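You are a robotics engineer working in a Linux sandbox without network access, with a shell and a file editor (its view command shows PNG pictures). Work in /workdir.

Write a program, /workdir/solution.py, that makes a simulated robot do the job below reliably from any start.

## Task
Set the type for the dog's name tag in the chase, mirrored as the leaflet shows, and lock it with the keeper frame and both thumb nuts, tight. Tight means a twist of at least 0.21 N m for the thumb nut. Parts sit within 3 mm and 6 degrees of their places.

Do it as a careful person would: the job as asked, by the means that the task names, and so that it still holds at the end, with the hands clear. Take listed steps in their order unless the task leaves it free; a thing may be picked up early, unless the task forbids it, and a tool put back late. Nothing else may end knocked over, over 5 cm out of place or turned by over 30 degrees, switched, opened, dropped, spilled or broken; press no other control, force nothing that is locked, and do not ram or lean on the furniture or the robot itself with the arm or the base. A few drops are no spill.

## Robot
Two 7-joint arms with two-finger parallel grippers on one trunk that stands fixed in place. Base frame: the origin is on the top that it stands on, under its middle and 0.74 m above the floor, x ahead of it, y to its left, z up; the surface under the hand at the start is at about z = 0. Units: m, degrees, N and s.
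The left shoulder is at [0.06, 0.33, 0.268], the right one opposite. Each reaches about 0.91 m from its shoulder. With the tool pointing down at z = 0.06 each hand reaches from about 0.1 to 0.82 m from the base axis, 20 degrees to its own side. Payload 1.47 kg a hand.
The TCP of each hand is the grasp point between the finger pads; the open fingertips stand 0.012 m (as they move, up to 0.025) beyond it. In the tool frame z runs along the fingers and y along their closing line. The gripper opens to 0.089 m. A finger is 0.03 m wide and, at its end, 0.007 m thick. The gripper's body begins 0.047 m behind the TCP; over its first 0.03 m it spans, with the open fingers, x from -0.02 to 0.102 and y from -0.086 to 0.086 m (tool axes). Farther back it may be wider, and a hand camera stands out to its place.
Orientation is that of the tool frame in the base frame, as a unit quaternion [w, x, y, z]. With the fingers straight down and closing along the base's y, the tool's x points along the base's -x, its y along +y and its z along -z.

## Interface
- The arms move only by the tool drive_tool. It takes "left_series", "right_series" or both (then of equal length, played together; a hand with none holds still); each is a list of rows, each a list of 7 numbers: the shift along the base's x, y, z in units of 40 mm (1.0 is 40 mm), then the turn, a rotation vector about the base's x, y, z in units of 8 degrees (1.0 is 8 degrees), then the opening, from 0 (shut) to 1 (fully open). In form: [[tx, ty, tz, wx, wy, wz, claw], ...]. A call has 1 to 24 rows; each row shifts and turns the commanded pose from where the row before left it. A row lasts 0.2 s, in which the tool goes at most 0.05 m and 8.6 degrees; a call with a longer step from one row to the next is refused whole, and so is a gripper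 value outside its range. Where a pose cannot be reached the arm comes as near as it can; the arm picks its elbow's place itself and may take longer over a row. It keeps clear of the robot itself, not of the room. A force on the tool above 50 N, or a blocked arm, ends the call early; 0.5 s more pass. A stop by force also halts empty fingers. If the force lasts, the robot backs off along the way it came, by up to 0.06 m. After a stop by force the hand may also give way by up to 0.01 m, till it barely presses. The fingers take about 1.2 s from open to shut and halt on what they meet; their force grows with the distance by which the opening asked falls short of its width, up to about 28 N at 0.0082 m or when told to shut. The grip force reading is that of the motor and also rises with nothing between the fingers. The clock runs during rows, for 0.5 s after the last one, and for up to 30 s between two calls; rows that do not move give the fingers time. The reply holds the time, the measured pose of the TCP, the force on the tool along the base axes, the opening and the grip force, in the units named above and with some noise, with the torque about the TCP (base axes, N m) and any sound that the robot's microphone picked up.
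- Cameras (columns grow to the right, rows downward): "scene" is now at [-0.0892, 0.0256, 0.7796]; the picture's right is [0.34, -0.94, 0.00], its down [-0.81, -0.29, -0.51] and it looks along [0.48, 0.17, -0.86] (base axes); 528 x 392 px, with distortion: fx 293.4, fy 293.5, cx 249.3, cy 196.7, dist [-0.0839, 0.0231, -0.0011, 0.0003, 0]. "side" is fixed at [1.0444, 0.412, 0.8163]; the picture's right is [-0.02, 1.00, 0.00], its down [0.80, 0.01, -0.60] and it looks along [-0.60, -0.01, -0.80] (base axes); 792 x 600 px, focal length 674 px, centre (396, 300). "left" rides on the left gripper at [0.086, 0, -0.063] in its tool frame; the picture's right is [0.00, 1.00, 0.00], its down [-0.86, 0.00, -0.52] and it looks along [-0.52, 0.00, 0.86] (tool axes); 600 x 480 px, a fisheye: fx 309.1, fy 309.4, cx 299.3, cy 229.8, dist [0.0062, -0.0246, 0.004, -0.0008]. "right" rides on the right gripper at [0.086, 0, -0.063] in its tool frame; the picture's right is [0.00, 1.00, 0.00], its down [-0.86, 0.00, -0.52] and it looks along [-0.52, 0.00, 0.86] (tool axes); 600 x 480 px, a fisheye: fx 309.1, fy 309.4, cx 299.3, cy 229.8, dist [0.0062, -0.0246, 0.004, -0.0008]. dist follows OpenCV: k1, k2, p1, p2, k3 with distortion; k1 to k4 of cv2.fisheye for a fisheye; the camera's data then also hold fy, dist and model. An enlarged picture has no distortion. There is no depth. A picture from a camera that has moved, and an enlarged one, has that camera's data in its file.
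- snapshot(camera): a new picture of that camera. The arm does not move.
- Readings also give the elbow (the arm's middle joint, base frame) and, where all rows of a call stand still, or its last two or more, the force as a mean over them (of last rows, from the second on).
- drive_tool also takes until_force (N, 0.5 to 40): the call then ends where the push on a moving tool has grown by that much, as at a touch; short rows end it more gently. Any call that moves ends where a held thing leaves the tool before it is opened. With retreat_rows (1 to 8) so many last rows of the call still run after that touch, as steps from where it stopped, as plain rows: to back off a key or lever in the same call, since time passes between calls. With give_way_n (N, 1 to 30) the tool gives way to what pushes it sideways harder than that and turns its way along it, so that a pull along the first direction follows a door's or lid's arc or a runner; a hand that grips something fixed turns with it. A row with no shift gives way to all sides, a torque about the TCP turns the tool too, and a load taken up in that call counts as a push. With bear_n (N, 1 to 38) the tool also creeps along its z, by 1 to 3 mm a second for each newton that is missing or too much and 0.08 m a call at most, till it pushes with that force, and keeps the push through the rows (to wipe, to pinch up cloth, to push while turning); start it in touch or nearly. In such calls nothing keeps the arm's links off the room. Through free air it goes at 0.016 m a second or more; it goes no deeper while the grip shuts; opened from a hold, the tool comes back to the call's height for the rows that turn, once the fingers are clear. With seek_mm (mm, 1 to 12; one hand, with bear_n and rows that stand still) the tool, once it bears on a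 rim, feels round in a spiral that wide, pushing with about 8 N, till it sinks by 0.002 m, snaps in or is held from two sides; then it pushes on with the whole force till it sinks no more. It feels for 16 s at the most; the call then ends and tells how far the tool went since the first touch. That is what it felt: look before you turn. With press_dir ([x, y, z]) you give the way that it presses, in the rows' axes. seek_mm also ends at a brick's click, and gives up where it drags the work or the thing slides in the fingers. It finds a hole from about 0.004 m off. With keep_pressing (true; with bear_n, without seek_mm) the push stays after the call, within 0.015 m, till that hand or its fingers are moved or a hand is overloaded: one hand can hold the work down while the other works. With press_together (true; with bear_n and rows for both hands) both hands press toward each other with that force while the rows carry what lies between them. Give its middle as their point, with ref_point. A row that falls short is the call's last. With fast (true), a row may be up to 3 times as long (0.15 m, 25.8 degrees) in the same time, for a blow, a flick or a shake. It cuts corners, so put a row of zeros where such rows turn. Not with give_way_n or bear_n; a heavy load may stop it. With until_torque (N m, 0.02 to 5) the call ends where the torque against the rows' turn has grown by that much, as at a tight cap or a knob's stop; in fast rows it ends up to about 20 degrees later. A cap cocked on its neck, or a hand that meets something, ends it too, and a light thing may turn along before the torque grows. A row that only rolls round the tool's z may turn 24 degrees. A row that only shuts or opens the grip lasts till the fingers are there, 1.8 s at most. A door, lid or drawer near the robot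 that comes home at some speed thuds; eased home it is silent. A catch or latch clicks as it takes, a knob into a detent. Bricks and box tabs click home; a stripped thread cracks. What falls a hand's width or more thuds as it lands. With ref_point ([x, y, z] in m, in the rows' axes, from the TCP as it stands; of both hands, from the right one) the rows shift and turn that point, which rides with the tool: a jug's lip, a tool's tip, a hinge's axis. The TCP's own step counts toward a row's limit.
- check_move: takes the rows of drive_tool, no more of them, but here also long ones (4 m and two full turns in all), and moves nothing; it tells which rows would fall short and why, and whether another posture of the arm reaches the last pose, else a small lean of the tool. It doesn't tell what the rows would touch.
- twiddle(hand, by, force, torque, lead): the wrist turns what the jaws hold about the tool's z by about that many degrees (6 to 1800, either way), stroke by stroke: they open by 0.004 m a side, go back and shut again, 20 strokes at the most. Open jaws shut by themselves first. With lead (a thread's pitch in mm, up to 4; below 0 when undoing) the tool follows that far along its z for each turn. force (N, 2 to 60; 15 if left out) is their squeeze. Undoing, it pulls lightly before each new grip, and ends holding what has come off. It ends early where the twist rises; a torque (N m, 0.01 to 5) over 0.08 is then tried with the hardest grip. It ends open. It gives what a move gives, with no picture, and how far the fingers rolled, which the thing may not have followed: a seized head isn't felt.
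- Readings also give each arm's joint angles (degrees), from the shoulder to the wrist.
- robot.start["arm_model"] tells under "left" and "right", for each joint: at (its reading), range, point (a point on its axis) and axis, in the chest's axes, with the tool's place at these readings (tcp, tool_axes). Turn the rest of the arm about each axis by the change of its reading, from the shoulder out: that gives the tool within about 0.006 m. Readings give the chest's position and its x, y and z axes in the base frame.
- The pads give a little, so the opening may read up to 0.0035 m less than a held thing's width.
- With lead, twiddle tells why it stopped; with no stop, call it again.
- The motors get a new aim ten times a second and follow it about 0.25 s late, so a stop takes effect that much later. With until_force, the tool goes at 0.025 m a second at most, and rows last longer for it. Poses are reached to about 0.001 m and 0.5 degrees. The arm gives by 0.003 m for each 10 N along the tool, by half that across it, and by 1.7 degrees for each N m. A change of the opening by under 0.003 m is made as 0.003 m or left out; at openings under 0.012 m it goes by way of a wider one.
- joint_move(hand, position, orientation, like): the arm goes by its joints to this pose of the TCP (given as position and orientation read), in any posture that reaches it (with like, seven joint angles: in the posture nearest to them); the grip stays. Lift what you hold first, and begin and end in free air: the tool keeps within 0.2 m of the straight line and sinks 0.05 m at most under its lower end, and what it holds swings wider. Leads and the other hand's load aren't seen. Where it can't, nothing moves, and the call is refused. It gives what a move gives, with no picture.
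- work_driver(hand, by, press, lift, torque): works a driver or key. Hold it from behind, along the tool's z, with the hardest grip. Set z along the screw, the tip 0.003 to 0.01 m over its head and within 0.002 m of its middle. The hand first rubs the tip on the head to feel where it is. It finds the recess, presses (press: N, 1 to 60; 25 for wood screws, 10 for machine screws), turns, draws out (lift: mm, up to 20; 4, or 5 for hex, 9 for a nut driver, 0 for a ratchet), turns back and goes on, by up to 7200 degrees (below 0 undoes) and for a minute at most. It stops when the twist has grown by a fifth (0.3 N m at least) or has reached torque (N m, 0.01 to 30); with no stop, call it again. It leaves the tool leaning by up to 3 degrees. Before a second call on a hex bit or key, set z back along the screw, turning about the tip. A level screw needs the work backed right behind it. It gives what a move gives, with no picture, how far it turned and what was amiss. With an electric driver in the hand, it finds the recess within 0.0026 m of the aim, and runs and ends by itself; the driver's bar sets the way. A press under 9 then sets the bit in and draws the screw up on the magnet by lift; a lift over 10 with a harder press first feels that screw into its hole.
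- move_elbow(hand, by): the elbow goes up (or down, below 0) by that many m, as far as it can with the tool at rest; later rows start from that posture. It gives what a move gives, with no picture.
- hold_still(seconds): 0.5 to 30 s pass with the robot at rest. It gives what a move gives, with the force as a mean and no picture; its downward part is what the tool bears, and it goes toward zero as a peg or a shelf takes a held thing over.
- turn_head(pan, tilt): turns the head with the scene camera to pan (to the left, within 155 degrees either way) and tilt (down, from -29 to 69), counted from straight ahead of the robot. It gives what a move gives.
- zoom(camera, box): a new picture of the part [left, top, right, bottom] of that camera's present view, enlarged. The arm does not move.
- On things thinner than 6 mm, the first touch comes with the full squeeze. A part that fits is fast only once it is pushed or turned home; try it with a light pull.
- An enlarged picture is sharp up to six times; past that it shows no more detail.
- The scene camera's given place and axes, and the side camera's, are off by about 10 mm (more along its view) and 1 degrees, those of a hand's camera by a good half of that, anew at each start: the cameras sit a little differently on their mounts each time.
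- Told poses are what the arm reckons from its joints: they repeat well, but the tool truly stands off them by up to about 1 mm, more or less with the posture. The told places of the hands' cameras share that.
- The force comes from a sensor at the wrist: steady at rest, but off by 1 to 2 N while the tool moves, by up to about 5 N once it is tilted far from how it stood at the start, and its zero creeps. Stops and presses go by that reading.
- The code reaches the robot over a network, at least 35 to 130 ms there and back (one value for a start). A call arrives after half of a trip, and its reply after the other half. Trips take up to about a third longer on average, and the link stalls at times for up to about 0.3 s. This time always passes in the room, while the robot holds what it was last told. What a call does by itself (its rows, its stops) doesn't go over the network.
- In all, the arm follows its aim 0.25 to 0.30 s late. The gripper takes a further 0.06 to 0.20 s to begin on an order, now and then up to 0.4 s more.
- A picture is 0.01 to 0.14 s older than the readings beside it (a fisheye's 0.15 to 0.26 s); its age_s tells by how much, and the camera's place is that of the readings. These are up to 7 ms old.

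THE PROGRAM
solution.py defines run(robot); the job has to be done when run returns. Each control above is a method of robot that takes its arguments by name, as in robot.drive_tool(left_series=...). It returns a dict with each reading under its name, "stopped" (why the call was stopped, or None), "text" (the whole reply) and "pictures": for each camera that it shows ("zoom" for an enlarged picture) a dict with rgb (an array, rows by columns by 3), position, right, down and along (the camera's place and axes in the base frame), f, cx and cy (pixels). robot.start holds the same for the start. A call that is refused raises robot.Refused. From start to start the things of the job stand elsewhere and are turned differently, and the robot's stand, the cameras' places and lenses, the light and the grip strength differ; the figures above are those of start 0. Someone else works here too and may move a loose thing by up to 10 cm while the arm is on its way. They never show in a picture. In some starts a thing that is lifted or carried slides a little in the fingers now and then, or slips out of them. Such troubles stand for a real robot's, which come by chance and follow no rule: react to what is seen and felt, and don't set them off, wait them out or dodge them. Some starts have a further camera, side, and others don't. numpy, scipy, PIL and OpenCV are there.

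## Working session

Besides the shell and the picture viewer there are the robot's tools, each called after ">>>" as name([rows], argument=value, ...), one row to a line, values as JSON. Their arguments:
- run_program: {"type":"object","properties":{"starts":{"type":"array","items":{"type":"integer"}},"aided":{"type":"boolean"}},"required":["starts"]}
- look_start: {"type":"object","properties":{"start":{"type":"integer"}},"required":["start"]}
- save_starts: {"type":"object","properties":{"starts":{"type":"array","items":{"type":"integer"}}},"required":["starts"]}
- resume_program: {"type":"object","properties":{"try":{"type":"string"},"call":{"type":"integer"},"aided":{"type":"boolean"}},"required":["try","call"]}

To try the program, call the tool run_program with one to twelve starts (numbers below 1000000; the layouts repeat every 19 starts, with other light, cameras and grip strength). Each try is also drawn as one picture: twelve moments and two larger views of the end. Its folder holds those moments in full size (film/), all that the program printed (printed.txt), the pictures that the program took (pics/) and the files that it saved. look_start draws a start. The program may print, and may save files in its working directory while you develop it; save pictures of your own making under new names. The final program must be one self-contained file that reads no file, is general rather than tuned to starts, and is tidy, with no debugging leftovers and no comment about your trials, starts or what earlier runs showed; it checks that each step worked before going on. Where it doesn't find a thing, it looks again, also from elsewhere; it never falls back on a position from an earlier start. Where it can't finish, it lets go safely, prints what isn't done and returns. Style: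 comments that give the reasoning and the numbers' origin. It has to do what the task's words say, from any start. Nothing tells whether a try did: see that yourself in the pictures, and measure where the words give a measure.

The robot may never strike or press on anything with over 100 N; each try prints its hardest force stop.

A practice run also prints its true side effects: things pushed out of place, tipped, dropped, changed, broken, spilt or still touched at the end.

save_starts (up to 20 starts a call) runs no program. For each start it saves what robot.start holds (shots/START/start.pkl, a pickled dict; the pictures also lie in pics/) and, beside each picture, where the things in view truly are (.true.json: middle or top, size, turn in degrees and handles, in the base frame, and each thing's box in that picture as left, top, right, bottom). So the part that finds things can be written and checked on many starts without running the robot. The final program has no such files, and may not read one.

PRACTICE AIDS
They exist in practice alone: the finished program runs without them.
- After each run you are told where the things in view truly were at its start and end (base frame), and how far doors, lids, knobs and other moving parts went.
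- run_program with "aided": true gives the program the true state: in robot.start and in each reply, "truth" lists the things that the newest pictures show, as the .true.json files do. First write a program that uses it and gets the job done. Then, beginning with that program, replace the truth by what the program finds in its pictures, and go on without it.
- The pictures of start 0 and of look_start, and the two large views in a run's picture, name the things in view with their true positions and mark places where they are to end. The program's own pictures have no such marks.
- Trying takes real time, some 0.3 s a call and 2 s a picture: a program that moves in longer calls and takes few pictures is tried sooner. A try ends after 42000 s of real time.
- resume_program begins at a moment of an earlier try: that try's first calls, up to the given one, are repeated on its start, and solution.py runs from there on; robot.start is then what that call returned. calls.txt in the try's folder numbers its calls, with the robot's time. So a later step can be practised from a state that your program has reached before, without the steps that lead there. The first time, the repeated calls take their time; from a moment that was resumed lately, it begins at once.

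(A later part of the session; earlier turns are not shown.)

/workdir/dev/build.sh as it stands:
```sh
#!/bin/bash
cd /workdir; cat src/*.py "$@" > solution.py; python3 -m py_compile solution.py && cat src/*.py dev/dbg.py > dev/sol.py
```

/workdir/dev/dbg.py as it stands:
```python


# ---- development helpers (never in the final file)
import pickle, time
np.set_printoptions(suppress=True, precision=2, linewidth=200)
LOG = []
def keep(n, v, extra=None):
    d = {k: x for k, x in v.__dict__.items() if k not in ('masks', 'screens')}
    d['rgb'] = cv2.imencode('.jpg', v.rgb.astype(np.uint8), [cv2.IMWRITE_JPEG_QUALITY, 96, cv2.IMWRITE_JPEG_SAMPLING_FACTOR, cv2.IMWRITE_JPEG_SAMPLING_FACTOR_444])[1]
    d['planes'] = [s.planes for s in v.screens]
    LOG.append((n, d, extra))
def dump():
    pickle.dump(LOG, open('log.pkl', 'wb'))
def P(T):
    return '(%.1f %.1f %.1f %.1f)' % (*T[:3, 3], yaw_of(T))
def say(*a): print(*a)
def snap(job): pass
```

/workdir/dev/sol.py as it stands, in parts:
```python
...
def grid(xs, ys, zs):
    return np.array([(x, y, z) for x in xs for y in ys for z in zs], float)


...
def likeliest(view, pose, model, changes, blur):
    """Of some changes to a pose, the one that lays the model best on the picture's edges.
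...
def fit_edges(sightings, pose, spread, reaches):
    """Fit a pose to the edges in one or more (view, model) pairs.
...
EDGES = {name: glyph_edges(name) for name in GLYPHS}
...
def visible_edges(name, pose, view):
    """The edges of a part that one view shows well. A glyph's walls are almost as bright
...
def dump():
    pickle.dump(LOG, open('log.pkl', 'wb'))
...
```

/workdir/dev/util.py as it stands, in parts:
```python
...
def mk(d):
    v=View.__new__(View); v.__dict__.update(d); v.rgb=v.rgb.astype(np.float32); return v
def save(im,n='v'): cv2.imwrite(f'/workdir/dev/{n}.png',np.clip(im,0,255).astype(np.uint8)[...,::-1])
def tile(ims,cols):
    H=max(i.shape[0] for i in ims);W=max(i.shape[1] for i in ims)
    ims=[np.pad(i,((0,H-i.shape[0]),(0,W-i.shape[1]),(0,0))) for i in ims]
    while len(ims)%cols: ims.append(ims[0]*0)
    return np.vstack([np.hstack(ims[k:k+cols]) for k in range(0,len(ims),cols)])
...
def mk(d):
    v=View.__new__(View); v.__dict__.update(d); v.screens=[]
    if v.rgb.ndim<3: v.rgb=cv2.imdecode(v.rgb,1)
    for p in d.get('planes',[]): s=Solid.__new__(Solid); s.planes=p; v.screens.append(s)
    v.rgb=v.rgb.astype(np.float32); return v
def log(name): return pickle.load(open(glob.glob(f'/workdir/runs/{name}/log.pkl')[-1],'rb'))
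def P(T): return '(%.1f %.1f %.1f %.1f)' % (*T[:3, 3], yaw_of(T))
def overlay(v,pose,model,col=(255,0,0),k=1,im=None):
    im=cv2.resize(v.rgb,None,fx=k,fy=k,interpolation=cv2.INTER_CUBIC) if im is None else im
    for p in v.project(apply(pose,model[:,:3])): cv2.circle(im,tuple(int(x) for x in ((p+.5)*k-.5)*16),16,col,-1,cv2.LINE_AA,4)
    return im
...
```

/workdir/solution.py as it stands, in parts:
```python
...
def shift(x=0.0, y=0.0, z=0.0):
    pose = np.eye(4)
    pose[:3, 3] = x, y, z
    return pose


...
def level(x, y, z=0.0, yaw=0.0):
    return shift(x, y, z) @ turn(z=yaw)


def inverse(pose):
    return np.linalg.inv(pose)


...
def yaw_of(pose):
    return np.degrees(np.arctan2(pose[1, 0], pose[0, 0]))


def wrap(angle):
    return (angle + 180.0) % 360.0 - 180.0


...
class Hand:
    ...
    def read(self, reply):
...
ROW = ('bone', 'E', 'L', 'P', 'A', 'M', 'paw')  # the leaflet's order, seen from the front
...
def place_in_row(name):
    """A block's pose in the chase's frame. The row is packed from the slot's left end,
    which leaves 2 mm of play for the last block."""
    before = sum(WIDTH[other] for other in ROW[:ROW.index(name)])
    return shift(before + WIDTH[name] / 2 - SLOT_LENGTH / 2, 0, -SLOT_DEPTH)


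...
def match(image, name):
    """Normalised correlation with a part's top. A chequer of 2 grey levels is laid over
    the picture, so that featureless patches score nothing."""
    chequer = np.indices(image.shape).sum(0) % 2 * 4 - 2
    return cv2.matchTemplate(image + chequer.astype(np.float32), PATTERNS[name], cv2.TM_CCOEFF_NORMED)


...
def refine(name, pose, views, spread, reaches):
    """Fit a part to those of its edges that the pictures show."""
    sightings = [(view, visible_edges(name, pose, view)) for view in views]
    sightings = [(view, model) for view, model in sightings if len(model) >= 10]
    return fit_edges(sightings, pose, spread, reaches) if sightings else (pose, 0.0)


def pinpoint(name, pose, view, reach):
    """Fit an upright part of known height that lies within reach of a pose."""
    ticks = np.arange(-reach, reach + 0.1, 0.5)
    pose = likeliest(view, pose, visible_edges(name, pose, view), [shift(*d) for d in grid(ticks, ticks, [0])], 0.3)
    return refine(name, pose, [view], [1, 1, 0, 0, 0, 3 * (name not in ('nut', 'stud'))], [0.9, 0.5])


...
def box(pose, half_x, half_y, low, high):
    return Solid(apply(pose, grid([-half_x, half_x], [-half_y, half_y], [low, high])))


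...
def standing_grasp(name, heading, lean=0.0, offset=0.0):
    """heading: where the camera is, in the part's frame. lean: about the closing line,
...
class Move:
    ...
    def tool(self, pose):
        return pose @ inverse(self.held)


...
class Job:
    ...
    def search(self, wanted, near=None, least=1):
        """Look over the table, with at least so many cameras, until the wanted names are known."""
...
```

View /workdir/dev/v.png

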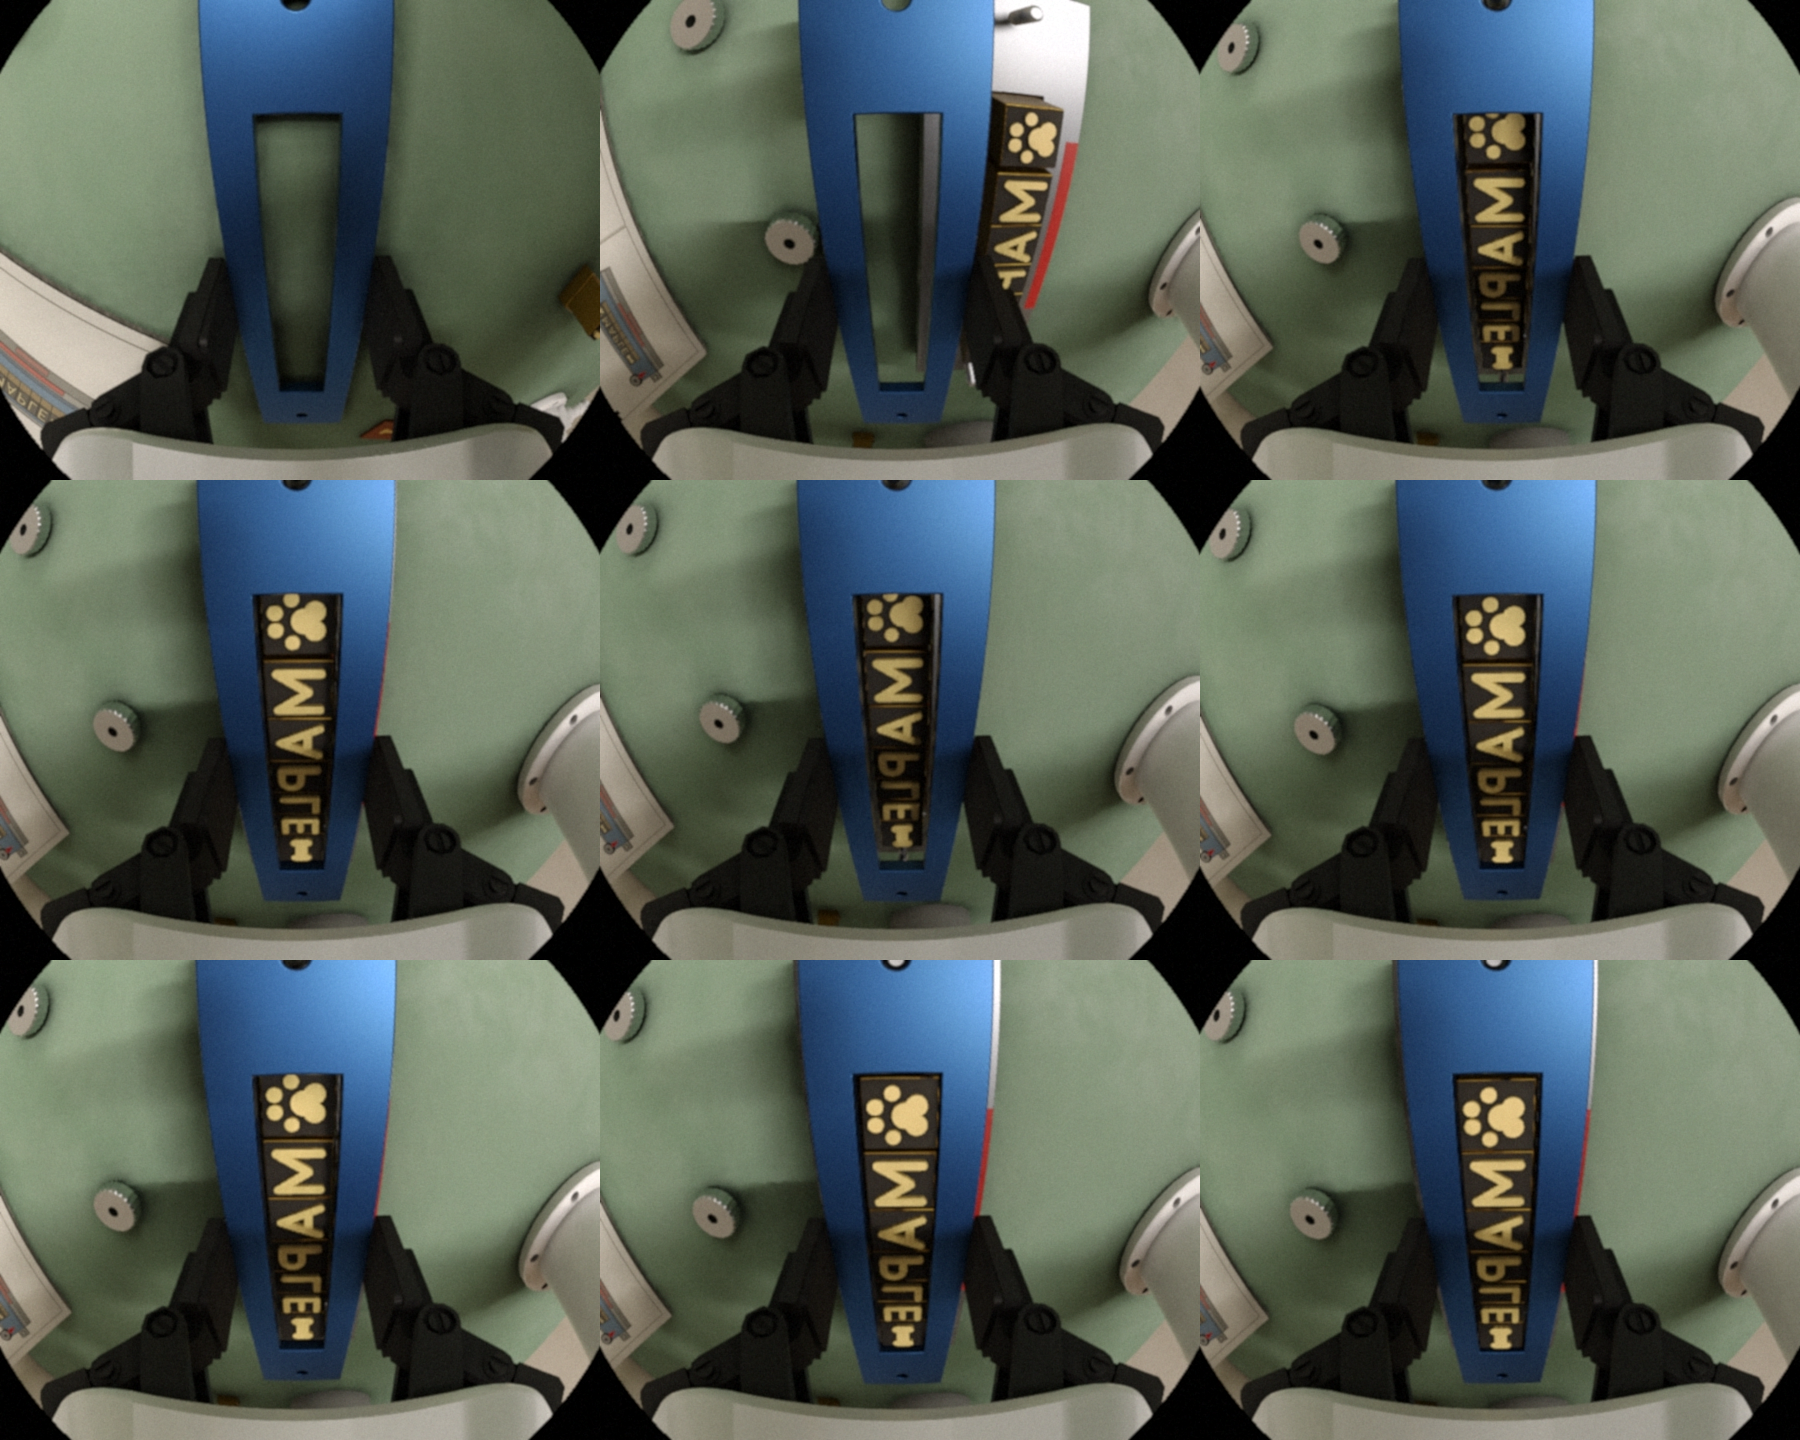

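```bash
cd /workdir && echo '{"until":8}' > dev/cfg.json && dev/build.sh dev/dbg.py dev/r5.py; for d in runs/04[2357]_start*; do echo ${d#runs/} $(awk '/ keeper (left|right).*True/{f=1;s=s" "$5} f&&/   in /{sub(/.*   in /,"");sub(/\[.*/,"");s=s" "$0} f&&/   set /{sub(/.*   set /,"");s=s" SET "$0;f=0} END{print s}' $d/say.txt); done
```

```text
042_start41 left True (-0.6 -0.2 2.0 0.2) SET (-0.2 -0.1 1.2 0.1) 0.66
042_start42 left True (0.1 -0.3 0.6 0.1) SET (0.6 -0.7 0.7 -0.0) 0.77
042_start43 left SET bone (0.2 -0.1 -0.0 -0.1) 0.73 left True (0.3 -0.4 0.3 0.3) SET (0.9 -0.4 0.4 0.2) 0.78
042_start44 right True (0.6 -0.5 0.3 0.2) SET (0.8 -0.3 0.5 0.1) 0.77
042_start45 left True (-0.5 -0.5 0.1 0.3) SET (-0.1 -0.7 0.7 0.2) 0.68
042_start46 right True (0.6 0.5 0.7 -0.0) SET (0.3 0.8 0.6 -0.2) 0.74
042_start47 left True (-0.0 -0.1 0.4 -0.2) SET (-0.0 -0.4 0.3 -0.3) 0.76
042_start48 right SET bone (1.2 0.0 0.0 0.0) 0.98 left SET bone (0.9 -0.3 0.0 0.0) 1.0 right SET bone (1.4 -0.3 0.0 0.0) 0.98 left True (0.5 -0.2 0.1 -0.1) SET (0.6 -0.3 -0.1 -0.2) 0.74
043_start48 right True (-0.2 -0.0 0.9 0.1) SET (0.8 0.2 0.6 -0.1) 0.79
043_start49 right True (-0.3 -0.3 0.2 0.0) SET (-0.1 0.4 0.6 0.1) 0.77
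043_start50 right True (-0.6 -0.1 0.2 0.2) SET (0.2 -0.2 1.6 0.3) 0.67
043_start51 right True (-0.4 0.3 0.9 0.1) SET (0.4 0.1 0.8 0.1) 0.73
043_start52 right True (0.4 -0.1 0.8 -0.3) SET (1.3 -0.1 -0.1 -0.3) 0.74
043_start53 right True (0.1 0.0 0.8 -0.2) SET (0.4 0.1 0.9 -0.3) 0.71
043_start54 left True (0.2 0.1 0.2 0.2) SET (0.8 -0.0 0.3 0.0) 0.72
043_start55 right True (-0.0 0.3 1.0 0.0) SET (0.3 0.5 0.4 0.2) 0.74
045_start56 right SET bone (0.9 0.2 0.0 -0.2) 1.0 left True (-0.3 0.5 24.3 -0.1) True (0.1 0.2 24.2 -0.1) True (0.7 -0.4 0.4 0.1) SET (1.0 -0.3 0.0 0.0) 0.64
045_start57 right True (0.7 -0.4 0.4 0.0) SET (0.9 -0.3 1.5 -0.0) 0.82
045_start58 left True (-0.5 0.1 0.8 0.2) SET (-0.2 -0.0 -0.0 -0.0) 0.76
045_start59 left True (-0.8 -0.2 0.9 0.0) SET (-0.0 -0.3 -0.0 -0.1) 0.75
045_start60 right True (-0.6 0.2 0.9 -0.1) SET (-0.3 0.1 0.7 -0.1) 0.74
045_start61 left True (0.1 -0.4 0.9 0.1) SET (0.9 -0.5 0.3 0.1) 0.75
045_start62 left True (0.7 -0.2 0.8 0.2) SET (1.4 -0.5 1.0 0.0) 0.69
045_start63
045_start64 left True (-0.2 -0.3 -0.6 -0.2) SET (0.4 -0.4 -0.1 -0.4) 0.73
045_start65 right True (0.2 -0.3 0.6 -0.0) SET (1.2 -0.2 -0.1 0.0) 0.73
045_start66 left True (-0.5 -0.1 0.8 0.0) SET (0.0 0.2 0.9 0.3) 0.77
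045_start67 right True (-0.1 0.1 1.2 0.1) SET (0.1 0.4 0.9 -0.0) 0.75
047_start68 right True (0.5 0.1 1.3 -0.0) SET (0.6 0.2 0.1 0.1) 0.7
047_start69 right True (-0.2 -0.3 0.0 -0.1) SET (0.4 0.2 0.3 -0.2) 0.76
047_start70 right True (0.1 0.1 0.8 0.1) SET (0.5 -0.2 0.8 0.1) 0.74
047_start71 right SET bone (0.3 0.5 0.0 -0.1) 1.0 right True (0.1 -0.3 1.0 0.0) SET (1.0 -0.4 -0.2 -0.1) 0.77
047_start72 right SET bone (0.8 0.0 0.0 -0.1) 1.0
047_start73 left False (0.7 -0.3 -0.2 0.1) SET (0.6 -0.2 -0.1 0.1) 0.76
047_start74 right True (0.3 0.6 1.0 0.1) SET (0.5 0.7 0.7 -0.0) 0.74
047_start75 right True (-0.0 0.8 23.8 0.3) True (-0.1 -0.3 0.9 0.3) SET (1.1 0.1 0.6 0.0) 0.74
047_start76 left True (0.1 0.1 0.4 0.1) SET (0.8 0.5 0.6 0.2) 0.74
047_start77 left SET bone (0.2 -0.1 -0.0 -0.1) 1.0 left True (0.4 -0.6 0.5 -0.1) SET (1.1 -0.6 0.5 -0.1) 0.74
047_start78 left True (0.6 -0.4 -0.1 0.2) SET (0.9 -0.8 0.7 0.1) 0.71
047_start79 right True (-0.3 -0.1 0.6 -0.1) SET (0.1 0.3 1.1 -0.1) 0.75
```

>>> run_program(starts=[96,91])

```text
start 96: the program ran to its end; ended at 624 s after 531 calls; force stops 0; side effects: none; picture: runs/053_start96/film.png
truly, at the start (base frame, m): paw block middle [0.343, -0.068, 0.018], turned -165.0 degrees; letter m block middle [0.046, -0.074, 0.018], turned -105.0 degrees; letter a block middle [0.193, 0.033, 0.018], turned -21.0 degrees; letter p block middle [-0.071, 0.071, 0.018], turned 97.0 degrees; letter l block middle [0.102, -0.215, 0.018], turned -108.0 degrees; letter e block middle [-0.002, 0.091, 0.018], turned -114.0 degrees; bone block middle [0.158, -0.255, 0.018], turned 29.0 degrees; keeper frame middle [0.527, -0.348, 0.016], turned -37.0 degrees; thumb nut middle [0.317, -0.126, 0.007], turned -177.0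 degrees; thumb nut middle [0.427, -0.187, 0.007], turned 126.0 degrees; leaflet middle [0.532, -0.02, 0.133], turned -43.0 degrees; frame rest middle [0.527, -0.348, 0.006], turned -37.0 degrees; letter t block middle [0.099, 0.081, 0.018], turned -43.0 degrees
truly, at the end (base frame, m): paw block middle [0.287, -0.243, 0.03], turned -45.0 degrees; letter m block middle [0.272, -0.227, 0.03], turned -45.0 degrees; letter a block middle [0.258, -0.213, 0.03], turned -45.0 degrees; letter p block middle [0.245, -0.2, 0.03], turned -45.0 degrees; letter l block middle [0.235, -0.189, 0.03], turned -45.0 degrees; letter e block middle [0.224, -0.179, 0.03], turned -45.0 degrees; bone block middle [0.21, -0.164, 0.03], turned -45.0 degrees; keeper frame middle [0.248, -0.204, 0.026], turned -45.0 degrees; thumb nut middle [0.317, -0.126, 0.007], turned -177.0 degrees; thumb nut middle [0.427, -0.187, 0.007], turned 126.0 degrees
keeper: the keeper does not go into its place
keeper: the keeper does not lie flat on the chase
DONE 8 []
real 615

start 91: the program ran to its end; ended at 350 s after 352 calls; force stops 0; side effects: none; picture: runs/053_start91/film.png
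truly, at the start (base frame, m): paw block middle [0.108, -0.185, 0.018], turned -173.0 degrees; letter m block middle [0.219, -0.086, 0.018], turned 151.0 degrees; letter a block middle [0.115, 0.084, 0.018], turned 26.0 degrees; letter p block middle [0.204, -0.19, 0.018], turned -68.0 degrees; letter l block middle [0.256, 0.147, 0.018], turned -47.0 degrees; letter e block middle [0.024, -0.099, 0.018], turned 123.0 degrees; bone block middle [0.151, 0.154, 0.018], turned 22.0 degrees; keeper frame middle [0.53, -0.268, 0.016], turned -65.0 degrees; thumb nut middle [0.284, -0.303, 0.007], turned 44.0 degrees; thumb nut middle [0.748, -0.27, 0.007], turned 113.0 degrees; leaflet middle [0.578, 0.005, 0.133], turned -49.0 degrees; frame rest middle [0.53, -0.268, 0.006], turned -65.0 degrees
truly, at the end (base frame, m): paw block middle [0.359, -0.243, 0.03], turned -45.0 degrees; letter m block middle [0.343, -0.227, 0.03], turned -44.0 degrees; letter a block middle [0.329, -0.213, 0.03], turned -45.0 degrees; letter p block middle [0.316, -0.2, 0.03], turned -45.0 degrees; letter l block middle [0.306, -0.189, 0.03], turned -45.0 degrees; letter e block middle [0.295, -0.179, 0.03], turned -45.0 degrees; bone block middle [0.281, -0.164, 0.03], turned -45.0 degrees; keeper frame middle [0.32, -0.204, 0.026], turned 135.0 degrees; thumb nut middle [0.284, -0.303, 0.007], turned 44.0 degrees; thumb nut middle [0.748, -0.27, 0.007], turned 113.0 degrees
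DONE 8 []
real 359
```

```bash
cd /workdir && cp dev/final_v2.py solution.py; grep -n "   set \|   slid" runs/053_start96/say.txt | head -16 | cut -c1-120; awk '/ keeper (left|right).*True/{f=1} f' runs/053_start96/say.txt | grep -v "route\|ways\|suspect" | cut -c1-130 | head -110; echo; awk '/ keeper (left|right).*True/{f=1} f' runs/053_start91/say.txt | grep -v route | cut -c1-130 | head -30
```

```text
29:[161 126s L15]   slid False (-0.1 -0.2 0.9 0.1)
30:[164 128s L16]   set bone (-0.2 -0.1 0.0 0.4) 1.0
50:[205 187s L30]   slid False (-0.2 -0.2 0.7 0.2)
51:[208 190s L31]   set E (0.1 -0.2 0.0 0.1) 1.0
72:[249 252s L45]   slid False (0.1 -0.2 0.6 0.3)
73:[252 255s L46]   set L (-0.4 0.1 0.0 -0.2) 1.0
87:[279 292s L56]   slid False (0.5 0.1 1.9 0.2)
88:[282 295s L57]   set P (0.7 0.4 0.0 -0.3) 1.0
102:[305 319s L67]   slid False (0.0 -0.1 0.5 0.3)
103:[308 323s L68]   set A (-0.3 0.1 0.0 0.4) 1.0
127:[354 385s L82]   slid False (-0.9 0.1 1.2 0.0)
128:[357 388s L83]   set M (-0.4 0.4 -0.0 0.1) 1.0
143:[383 419s L94]   set paw (1.2 -0.3 0.0 -0.2) 1.0
187:[468 539s L119]   set bone (1.0 -0.3 0.0 -0.1) 1.0
188:[469 539s L120]   set E (0.7 -0.5 0.0 0.0) 1.0
189:[470 539s L121]   set L (0.6 -0.4 0.0 0.0) 1.0
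[412 470s L100] keeper left [ 0.    0.   24.59  0.   -0.   -1.   50.  ] 26 True (249.3 -202.7 21.7 -45.0) [0. 0. 1.]
[414 477s L101]   at grasp (249.1 28.7 0.2 -104.6) (248.1 27.5 0.6 -104.6) 0.92
[417 480s L102]   gripped 49.9 (0.0 0.0 0.3 0.2) 0.86
[421 485s L103]   tracked [ 0.08  0.03 -0.59  0.   -0.62 -0.13] 0.74
[422 485s L104]   chase (249.4 -204.3 21.9 -45.3)
[424 488s L105]   tracked [ 0.08 -0.05 -0.46  0.   -0.63 -0.09] 0.82
[425 488s L106]   chase (249.1 -204.4 21.3 -45.4)
[427 490s L107]   tracked [ 0.04 -0.01 -0.61 -0.   -0.27 -0.05] 0.89
[429 492s L108]   tracked [ 0.18  0.04 -0.62  0.   -1.36 -0.12] 0.93
[429 492s L108]   in True (0.9 -0.4 23.7 0.3) [ 0.2 -0.2 -1.6]
[432 495s L109]   tracked [ 0.19  0.02 -0.57 -0.   -1.46 -0.14] 0.81
[434 497s L110]   tracked [ 0.04  0.06 -0.55  0.   -0.28 -0.1 ] 0.89
[434 497s L110]   in True (1.5 -0.1 21.4 -0.0) [ 0.1 -0.1 -1.8]
[437 500s L111]   tracked [ 0.03  0.01 -0.41  0.   -0.23 -0.05] 0.84
[439 502s L112]   tracked [ 0.11  0.   -0.26 -0.   -0.85 -0.15] 0.87
[439 502s L112]   in True (1.2 0.2 23.5 0.1) [ 0.1 -0.5 -1.1]
[442 504s L113]   tracked [ 0.12 -0.01 -0.39  0.   -0.88 -0.07] 0.82
[444 506s L114]   tracked [ 0.04  0.03 -0.22  0.   -0.28 -0.18] 0.91
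[444 506s L114]   in True (1.9 0.6 20.7 0.4) [ 0.4 -0.2 -1.1]
[447 509s L115]   tracked [ 0.01 -0.02 -0.34  0.   -0.09 -0.13] 0.8
[449 511s L116]   tracked [ 0.03 -0.   -0.28  0.   -0.22 -0.04] 0.93
[449 511s L116]   in True (0.8 -0.3 23.1 0.1) [ 0.1  0.3 -1.9]
[452 513s L117]   tracked [ 0.04  0.03 -0.4   0.   -0.33 -0.04] 0.82
[454 515s L118]   tracked [ 0.07  0.02 -0.3  -0.   -0.56 -0.1 ] 0.92
[454 515s L118]   in True (2.8 -0.1 19.7 0.3) [ 0.7 -0.9 -2.5]
[455 517s L118]   TROUBLE the keeper does not go into its place
[455 517s L118] ADV 7  
[456 519s L118]   recover 49.9 (250.2 -205.8 77.0 -45.4)
[462 530s L118]   down True [ 0.43 -0.08  0.27] [-0.2  0.3  0.7]
[468 539s L119]   set bone (1.0 -0.3 0.0 -0.1) 1.0
[469 539s L120]   set E (0.7 -0.5 0.0 0.0) 1.0
[470 539s L121]   set L (0.6 -0.4 0.0 0.0) 1.0
[471 539s L122]   set P (0.5 -0.6 0.0 -0.1) 1.0
[472 539s L123]   set A (0.6 -0.8 0.0 -0.2) 1.0
[473 539s L124]   set M (0.5 -1.0 0.0 -0.5) 1.0
[474 539s L125]   set paw (0.5 -0.9 0.0 -0.5) 1.0
[474 539s L125] ADV 7  
[480 545s L127] keeper left [ 0.    0.   24.59  0.   -0.   -1.   50.  ] 28 True (249.3 -202.7 21.7 -45.0) [0. 0. 1.]
[482 552s L128]   at grasp (250.1 30.8 0.0 -104.3) (249.7 29.9 0.4 -104.4) 0.92
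[485 554s L129]   gripped 49.9 (-1.1 0.1 -0.5 0.1) 0.88
[490 562s L130]   tracked [ 0.07 -0.02 -0.09  0.   -0.54 -0.1 ] 0.73
[491 562s L131]   chase (249.3 -204.2 21.7 -45.1)
[493 565s L132]   tracked [ 0.08 -0.07  0.06 -0.   -0.59 -0.09] 0.83
[494 565s L133]   chase (248.6 -204.3 20.3 -45.3)
[496 569s L134]   tracked [ 0.06 -0.06 -0.16  0.   -0.49 -0.1 ] 0.83
[498 572s L135]   tracked [ 0.09 -0.1   0.02  0.   -0.7   0.02] 0.87
[498 572s L135]   in True (1.4 0.3 1.6 0.3) [ 2.1 -1.  -1.9]
[501 576s L136]   set (0.3 0.1 3.1 0.3) 0.68
[501 576s L136]   TROUBLE the keeper does not lie flat on the chase
[501 576s L136] ADV 7  
[502 578s L136]   recover 61.6 (249.7 -205.7 147.2 -45.0)
[514 596s L139]   votes [ 226.61 -174.09   27.  ] 0.09326197998880714
[526 611s L145] ADV 7  doubt

[324 311s L84] keeper right [ 0.    0.   24.59  0.   -0.   -1.   50.  ] 26 True (319.7 -202.9 22.0 -45.1) [0. 0. 1.]
[326 318s L85]   at grasp (529.1 -267.4 11.3 115.4) (529.7 -268.2 11.7 115.4) 0.89
[329 321s L86]   gripped 50.0 (0.5 -0.0 -0.5 -0.1) 0.87
[333 328s L87]   tracked [ 0.1   0.07  0.06 -0.   -0.74  0.08] 0.81
[334 328s L88]   chase (320.4 -203.8 21.8 -45.2)
[336 331s L89]   tracked [ 0.1   0.01  0.18 -0.   -0.75  0.09] 0.87
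[337 331s L90]   chase (320.4 -203.9 21.7 -45.2)
[339 334s L91]   tracked [ 0.08 -0.01  0.07  0.   -0.62  0.05] 0.81
[341 336s L92]   tracked [ 0.12 -0.02  0.54  0.   -0.93 -0.03] 0.8
[341 336s L92]   in True (-0.0 0.1 22.7 -0.1) [-0.5 -0.8 -1.7]
[344 338s L93]   tracked [ 0.08 -0.03  0.06 -0.   -0.62  0.08] 0.82
[346 342s L94]   tracked [ 0.06 -0.06 -0.03 -0.   -0.47  0.03] 0.81
[346 342s L94]   in True (-0.1 -0.2 0.5 -0.1) [-0.4 -0.9 -1.1]
[349 345s L95]   set (0.9 -0.4 0.6 -0.1) 0.72
```

```bash
cd /workdir && dev/build.sh && cp dev/final_v2.py solution.py && cd dev && cat dbg.py && cat > keep_bench.py <<'E'
from util import *
import re
def cases():
    for d in sorted(glob.glob('/workdir/runs/04[2357]_start*')+glob.glob('/workdir/runs/053*')):
        L=None; on=False; ch=None; first=True
        lines_=open(d+'/say.txt').read().split('\n')
        for i,l in enumerate(lines_):
            m=re.match(r'\[(\d+) \S+ L(\d+)\] +(.*)',l)
            if not m: continue
            n,t=int(m.group(2)),m.group(3)
            if re.match(r'keeper (left|right).*True',t): on=True; ch=None; yaw=float(re.search(r'True \(([^)]*)\)',t).group(1).split()[3]); side=t.split()[1]
            elif t.startswith('ADV'): on=False
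            elif on and t.startswith('chase'): ch=level(*map(float,t[7:-1].split())); nch=n
            elif on and t.startswith('in ') and ch is not None:
                ins=[]
                for l2 in lines_[i:]:
                    if 'ADV' in l2: break
                    if '   in ' in l2: ins.append(re.search(r'\(([^)]*)\)',l2).group(1))
                L=L or log(d.split('/')[-1])
                yield d[-11:],side,ch,abs(wrap(yaw-yaw_of(ch)))>90,L[nch-1],L[n-2],ins
                on=False
if __name__=='__main__':
  for name,side,ch,flip,lc,lh,ins in cases():
    v=mk(lh[1]); tool=lh[2]
    guess=tool@inverse(standing_grasp('keeper',0).tool)
    k,s=refine('keeper',guess,[v],[2,2,2,0,.7,1],[2,1.2,.8,.5])
    v.screens=v.screens+[box(k@shift(y=y),113,6.6,0,8) for y in (-18.4,18.4)]+[box(k@shift(x),22.3,25,0,8) for x in (-90.9,90.9)]
    out=[]
    for b in ROW:
        p,sh=pinpoint(b,ch@place_in_row(b),v,3); e=(inverse(ch@place_in_row(b))@p)[:2,3]
        out.append('%4.1f %4.1f'%tuple(e) if sh>.6 else '    -    ')
    print(name,side[0],int(flip),'k',P(inverse(ch)@k),'|'.join(out),len(ins),ins[-1])
E
python3 keep_bench.py
```

```text
# ---- development helpers (never in the final file)
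import pickle, time
np.set_printoptions(suppress=True, precision=2, linewidth=200)
LOG = []
def keep(n, v, extra=None):
    d = {k: x for k, x in v.__dict__.items() if k not in ('masks', 'screens')}
    d['rgb'] = cv2.imencode('.jpg', v.rgb.astype(np.uint8), [cv2.IMWRITE_JPEG_QUALITY, 96, cv2.IMWRITE_JPEG_SAMPLING_FACTOR, cv2.IMWRITE_JPEG_SAMPLING_FACTOR_444])[1]
    d['planes'] = [s.planes for s in v.screens]
    LOG.append((n, d, extra))
def dump():
    pickle.dump(LOG, open('log.pkl', 'wb'))
def P(T):
    return '(%.1f %.1f %.1f %.1f)' % (*T[:3, 3], yaw_of(T))
def say(*a): print(*a)
def snap(job): pass
042_start41 l 0 k (0.0 0.6 30.8 -0.1)     -    |    -    |    -    |    -    |    -    |    -    |    -     1 -0.6 -0.2 2.0 0.2
042_start42 l 0 k (0.2 -0.5 31.4 -0.1)     -    |    -    |    -    |    -    |    -    |    -    |    -     1 0.1 -0.3 0.6 0.1
042_start43 l 0 k (0.2 0.3 31.4 0.3)     -    |    -    |    -    |    -    |    -    |    -    |    -     1 0.3 -0.4 0.3 0.3
042_start44 r 0 k (-0.7 0.3 31.6 0.1)     -    |    -    |    -    |    -    |    -    |    -    |    -     1 0.6 -0.5 0.3 0.2
042_start45 l 0 k (0.4 0.8 31.8 -0.1)     -    |    -    |    -    |    -    |    -    |    -    |    -     1 -0.5 -0.5 0.1 0.3
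042_start46 r 0 k (-0.1 0.4 31.0 0.0)     -    |    -    |    -    |    -    |    -    |    -    |    -     1 0.6 0.5 0.7 -0.0
042_start47 l 0 k (0.1 0.5 31.7 0.2)     -    |    -    |    -    |    -    |    -    |    -    |    -     1 -0.0 -0.1 0.4 -0.2
042_start48 l 0 k (-0.7 0.4 31.8 -0.2)     -    |    -    |    -    |    -    |    -    |    -    |    -     1 0.5 -0.2 0.1 -0.1
043_start48 r 0 k (-0.3 0.0 31.2 0.0)     -    |    -    |    -    |    -    |    -    |    -    |    -     1 -0.2 -0.0 0.9 0.1
043_start49 r 0 k (-0.6 0.4 30.8 0.0)     -    |    -    |    -    |    -    |    -    |    -    |    -     1 -0.3 -0.3 0.2 0.0
043_start50 r 0 k (0.2 0.7 31.7 0.1)     -    |    -    |    -    |    -    |    -    |    -    |    -     1 -0.6 -0.1 0.2 0.2
043_start51 r 0 k (-0.0 0.3 32.0 0.2)     -    |    -    |    -    |    -    |    -    |    -    |    -     1 -0.4 0.3 0.9 0.1
043_start52 r 0 k (-0.5 -0.3 30.7 0.3)     -    |    -    |    -    |    -    |    -    |    -    |    -     1 0.4 -0.1 0.8 -0.3
043_start53 r 0 k (-0.4 -0.1 31.6 -0.2)     -    |    -    |    -    |    -    |    -    |    -    |    -     1 0.1 0.0 0.8 -0.2
043_start54 l 0 k (0.2 0.2 31.3 -0.0)     -    |    -    |    -    |    -    |    -    |    -    |    -     1 0.2 0.1 0.2 0.2
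043_start55 r 0 k (-0.2 0.3 31.1 0.2)     -    |    -    |    -    |    -    |    -    |    -    |    -     1 -0.0 0.3 1.0 0.0
045_start56 l 0 k (0.1 0.8 31.2 0.0)     -    |    -    |    -    |    -    |    -    |    -    |    -     3 0.7 -0.4 0.4 0.1
045_start57 r 1 k (-0.4 0.5 32.0 179.9)     -    |    -    |    -    |    -    |    -    |    -    |    -     1 0.7 -0.4 0.4 0.0
045_start58 l 0 k (0.1 -1.1 31.4 -0.0)     -    |    -    |    -    |    -    |    -    |    -    |    -     1 -0.5 0.1 0.8 0.2
045_start59 l 0 k (0.0 0.9 31.0 0.1)     -    |    -    |    -    |    -    |    -    |    -    |    -     1 -0.8 -0.2 0.9 0.0
045_start60 r 0 k (-0.5 -0.1 31.8 0.4)     -    |    -    |    -    |    -    |    -    |    -    |    -     1 -0.6 0.2 0.9 -0.1
045_start61 l 0 k (0.2 1.3 31.3 0.2)     -    |    -    |    -    |    -    |    -    |    -    |    -     1 0.1 -0.4 0.9 0.1
045_start62 l 0 k (-0.5 -0.4 31.7 0.1)     -    |    -    |    -    |    -    |    -    |    -    |    -     1 0.7 -0.2 0.8 0.2
045_start64 l 0 k (-0.0 0.5 31.9 0.2)     -    |    -    |    -    |    -    |    -    |    -    |    -     1 -0.2 -0.3 -0.6 -0.2
045_start65 r 0 k (-0.4 0.9 30.9 0.0)     -    |    -    |    -    |    -    |    -    |    -    |    -     1 0.2 -0.3 0.6 -0.0
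045_start66 l 0 k (-0.3 -0.3 31.5 -0.2)     -    |    -    |    -    |    -    |    -    |    -    |    -     1 -0.5 -0.1 0.8 0.0
045_start67 r 0 k (-0.5 0.6 31.6 -0.1)     -    |    -    |    -    |    -    |    -    |    -    |    -     1 -0.1 0.1 1.2 0.1
047_start68 r 0 k (0.7 -0.2 31.4 0.0)     -    |    -    |    -    |    -    |    -    |    -    |    -     1 0.5 0.1 1.3 -0.0
047_start69 r 0 k (-0.4 -0.2 31.0 -0.2)     -    |    -    |    -    |    -    |    -    |    -    |    -     1 -0.2 -0.3 0.0 -0.1
047_start70 r 0 k (0.1 0.5 31.4 -0.3)     -    |    -    |    -    |    -    |    -    |    -    |    -     1 0.1 0.1 0.8 0.1
047_start71 r 0 k (-0.0 -0.2 31.2 0.0)     -    |    -    |    -    |    -    |    -    |    -    |    -     1 0.1 -0.3 1.0 0.0
047_start73 l 0 k (-0.3 0.5 30.8 -0.5)     -    |    -    |    -    |    -    |    -    |    -    |    -     1 0.7 -0.3 -0.2 0.1
047_start74 r 0 k (-0.1 -0.4 31.3 0.1)     -    |    -    |    -    |    -    |    -    |    -    |    -     1 0.3 0.6 1.0 0.1
047_start75 r 0 k (0.2 0.7 31.3 -0.3)     -    |    -    |    -    |    -    |    -    |    -    |    -     2 -0.1 -0.3 0.9 0.3
047_start76 l 0 k (0.2 0.8 31.6 -0.0)     -    |    -    |    -    |    -    |    -    |    -    |    -     1 0.1 0.1 0.4 0.1
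047_start77 l 0 k (0.1 -0.9 31.9 -0.3)     -    |    -    |    -    |    -    |    -    |    -    |    -     1 0.4 -0.6 0.5 -0.1
047_start78 l 0 k (0.0 -0.0 31.9 0.1)     -    |    -    |    -    |    -    |    -    |    -    |    -     1 0.6 -0.4 -0.1 0.2
047_start79 r 0 k (-0.0 0.3 32.0 -0.1)     -    |    -    |    -    |    -    |    -    |    -    |    -     1 -0.3 -0.1 0.6 -0.1
053_start91 r 0 k (0.5 -0.1 32.2 -0.0)     -    |    -    |    -    |    -    |    -    |    -    |    -     2 -0.1 -0.2 0.5 -0.1
053_start96 l 0 k (-0.7 0.5 31.1 0.1)     -    |    -    |    -    |    -    |    -    |    -    |    -     6 2.8 -0.1 19.7 0.3
053_start96 l 0 k (0.2 -0.2 32.0 -0.4)     -    |    -    |    -    |    -    |    -    |    -    |    -     1 1.4 0.3 1.6 0.3
```

```bash
cd /workdir/dev && cat > keep2.py <<'E'
from keep_bench import *
C=list(cases()); pickle.dump(C,open('keep_cases.pkl','wb'))
ims=[]
for name,side,ch,flip,lc,lh,ins in C:
    v=mk(lh[1]); tool=lh[2]
    guess=tool@inverse(standing_grasp('keeper',0).tool)
    k,s=refine('keeper',guess,[v],[2,2,2,0,.7,1],[2,1.2,.8,.5])
    v.screens=[box(k@shift(y=y),113,6.6,0,8) for y in (-18.4,18.4)]+[box(k@shift(x),22.3,25,0,8) for x in (-90.9,90.9)]
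    out=[]; im=None
    for b in ROW:
        pose=ch@place_in_row(b); m=visible_edges(b,pose,v); m=m[m[:,2]>35]
        if len(m)<10: out.append('    -    '); continue
        t=np.arange(-3,3.1,.5); p=likeliest(v,pose,m,[shift(*d) for d in grid(t,t,[0])],.3); p,sh=fit_edges([(v,m)],p,[1,1,0,0,0,1],[.9,.5])
        e=(inverse(pose)@p)[:2,3]; im=overlay(v,p,m,k=2,im=im)
        out.append('%4.1f %4.1f'%tuple(e) if sh>.6 else '    -    ')
    if '96' in name or '79' in name: ims.append(overlay(v,k,EDGES['keeper'],(0,255,0),k=2,im=im)[:900,350:850])
    print(name,side[0],'|'.join(out[2:]),len(ins),ins[-1])
save(tile(ims,3))
E
python3 keep2.py
```

```text
042_start41 l -1.1  0.5|-1.2  0.2|-1.1  0.3|-1.0  0.6|-0.2  1.1 1 -0.6 -0.2 2.0 0.2
042_start42 l -0.4 -0.2|-0.6 -0.6|-0.7 -0.7|-0.3 -0.1| 0.9 -0.2 1 0.1 -0.3 0.6 0.1
042_start43 l  0.4 -0.2| 0.2 -0.0|-0.0 -0.1|-0.2  0.2| 0.6  0.2 1 0.3 -0.4 0.3 0.3
042_start44 r  0.3 -0.6|-0.1 -0.4|-0.0 -0.0|-0.1  0.0| 1.7 -0.1 1 0.6 -0.5 0.3 0.2
042_start45 l -0.4 -0.2|-0.4 -0.2|-0.4 -0.4|-0.5 -0.0| 0.8  0.5 1 -0.5 -0.5 0.1 0.3
042_start46 r -0.3 -0.5|-0.5 -0.1|-0.5  0.2|-0.6  0.3|-0.3  0.4 1 0.6 0.5 0.7 -0.0
042_start47 l  0.0 -0.3|-0.1 -0.2|-0.2 -0.2| 0.3  0.2| 0.9  0.2 1 -0.0 -0.1 0.4 -0.2
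042_start48 l -0.2 -0.2|-0.4 -0.6|-0.5  0.0|-0.4  0.2| 1.2  0.2 1 0.5 -0.2 0.1 -0.1
043_start48 r -0.5  0.0|-0.8  0.3|-0.8  0.5|-0.8  0.4| 0.7  0.3 1 -0.2 -0.0 0.9 0.1
043_start49 r -0.0  0.1|-0.1  0.1|-0.3 -0.3|-0.4 -0.4|-0.5 -0.5 1 -0.3 -0.3 0.2 0.0
043_start50 r -0.5  0.1|-0.6  0.2|-0.7 -0.5| 0.0  0.3| 0.5  0.3 1 -0.6 -0.1 0.2 0.2
043_start51 r -1.0  0.4|-1.1  0.6|-1.1  0.5|-1.0  1.0| 1.0  0.8 1 -0.4 0.3 0.9 0.1
043_start52 r -0.6 -0.5|-0.7  0.2|-0.8 -0.4|-0.8 -0.4| 1.1  0.4 1 0.4 -0.1 0.8 -0.3
043_start53 r -0.7  0.2|-0.8  0.3|-0.8 -0.0|-0.9  0.4| 1.0  0.3 1 0.1 0.0 0.8 -0.2
043_start54 l -0.1  0.3|-0.4 -0.2|-0.5  0.0|-0.6  0.6| 1.5  0.7 1 0.2 0.1 0.2 0.2
043_start55 r -0.8  0.1|-1.0  0.2|-1.0 -0.5|-1.0  0.4|-0.2 -0.1 1 -0.0 0.3 1.0 0.0
045_start56 l -0.1 -0.6|-0.4 -0.1|-0.5  0.2|-0.7  0.5| 0.0  0.6 3 0.7 -0.4 0.4 0.1
045_start57 r  0.9  0.5| 0.8  0.4| 0.8 -0.0| 0.7 -0.3| 1.1 -0.4 1 0.7 -0.4 0.4 0.0
045_start58 l  0.1 -0.4|-0.2  0.2|-0.2  0.1|-0.3  0.2| 1.5  0.4 1 -0.5 0.1 0.8 0.2
045_start59 l -0.2  0.0|-0.3 -0.4|-0.4 -0.4| 0.5  0.1| 0.5 -0.2 1 -0.8 -0.2 0.9 0.0
045_start60 r -0.1  0.1|-0.3 -0.1|-0.3  0.1|-0.2  0.2| 0.2  0.4 1 -0.6 0.2 0.9 -0.1
045_start61 l -0.0  0.3|-0.2  0.1|-0.2  0.1|-0.3  0.3| 1.2  0.3 1 0.1 -0.4 0.9 0.1
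045_start62 l -0.4 -0.2|-0.5  0.2|-0.5  0.2|-0.2  0.3| 1.7  0.6 1 0.7 -0.2 0.8 0.2
045_start64 l -0.4  0.1|-0.5 -0.4|-0.6 -0.3|-0.5 -0.2| 0.4  0.4 1 -0.2 -0.3 -0.6 -0.2
045_start65 r -0.3 -0.4|-0.6  0.1|-0.8  0.3|-1.0  0.2| 0.4  0.7 1 0.2 -0.3 0.6 -0.0
045_start66 l -0.4 -0.6|-0.7  0.0|-0.7  0.1|-0.7 -0.2| 0.3  0.2 1 -0.5 -0.1 0.8 0.0
045_start67 r -0.6 -0.0|-0.8 -0.5|-0.8 -0.4|-0.9 -0.0| 0.6 -0.2 1 -0.1 0.1 1.2 0.1
047_start68 r -0.6  0.0|-0.7 -0.6|-0.7  0.2|-0.8  0.2| 1.3  0.2 1 0.5 0.1 1.3 -0.0
047_start69 r -0.5  0.0|-0.6 -0.1|-0.6 -0.2|-0.6 -0.2| 0.6  0.3 1 -0.2 -0.3 0.0 -0.1
047_start70 r -0.4 -0.5|-0.4 -0.5|-0.7 -0.1|-0.1 -0.0| 0.9 -0.6 1 0.1 0.1 0.8 0.1
047_start71 r -0.1 -0.2|-0.3 -0.4|-0.4  0.1|-0.5  0.1| 1.5 -0.0 1 0.1 -0.3 1.0 0.0
047_start73 l  0.0 -0.2|-0.2 -0.1|-0.2  0.0|-0.4  0.0| 1.2  0.5 1 0.7 -0.3 -0.2 0.1
047_start74 r -0.7 -0.3|-0.8  0.2|-0.8 -0.0|-0.7  0.5| 1.0  0.6 1 0.3 0.6 1.0 0.1
047_start75 r -0.2 -0.2|-0.3 -0.6|-0.4 -0.3|-0.2  0.0| 1.7 -0.3 2 -0.1 -0.3 0.9 0.3
047_start76 l -0.7  0.1|-0.8  0.2|-0.8  0.1|-0.7 -0.2| 0.6  0.5 1 0.1 0.1 0.4 0.1
047_start77 l -0.4 -0.3|-0.3 -0.1|-0.4 -0.3|-0.4 -0.1| 1.6  0.1 1 0.4 -0.6 0.5 -0.1
047_start78 l -0.4 -0.0|-0.5 -0.1|-0.5 -0.3| 0.3 -0.3| 1.0  0.4 1 0.6 -0.4 -0.1 0.2
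047_start79 r -0.0 -0.4|-0.4 -0.5|-0.4 -0.3|-0.3 -0.4| 0.2  0.2 1 -0.3 -0.1 0.6 -0.1
053_start91 r -0.5  0.0|-0.6 -0.0|-0.7 -0.5|-0.7 -0.1| 0.5 -0.1 2 -0.1 -0.2 0.5 -0.1
053_start96 l -1.4  0.2|-1.4  0.7|-1.5  0.2|-1.4  0.9| 0.5  0.4 6 2.8 -0.1 19.7 0.3
053_start96 l -1.8  0.6|-1.8  0.9|-1.7  0.7|-1.3  0.7|-1.0  0.9 1 1.4 0.3 1.6 0.3
```

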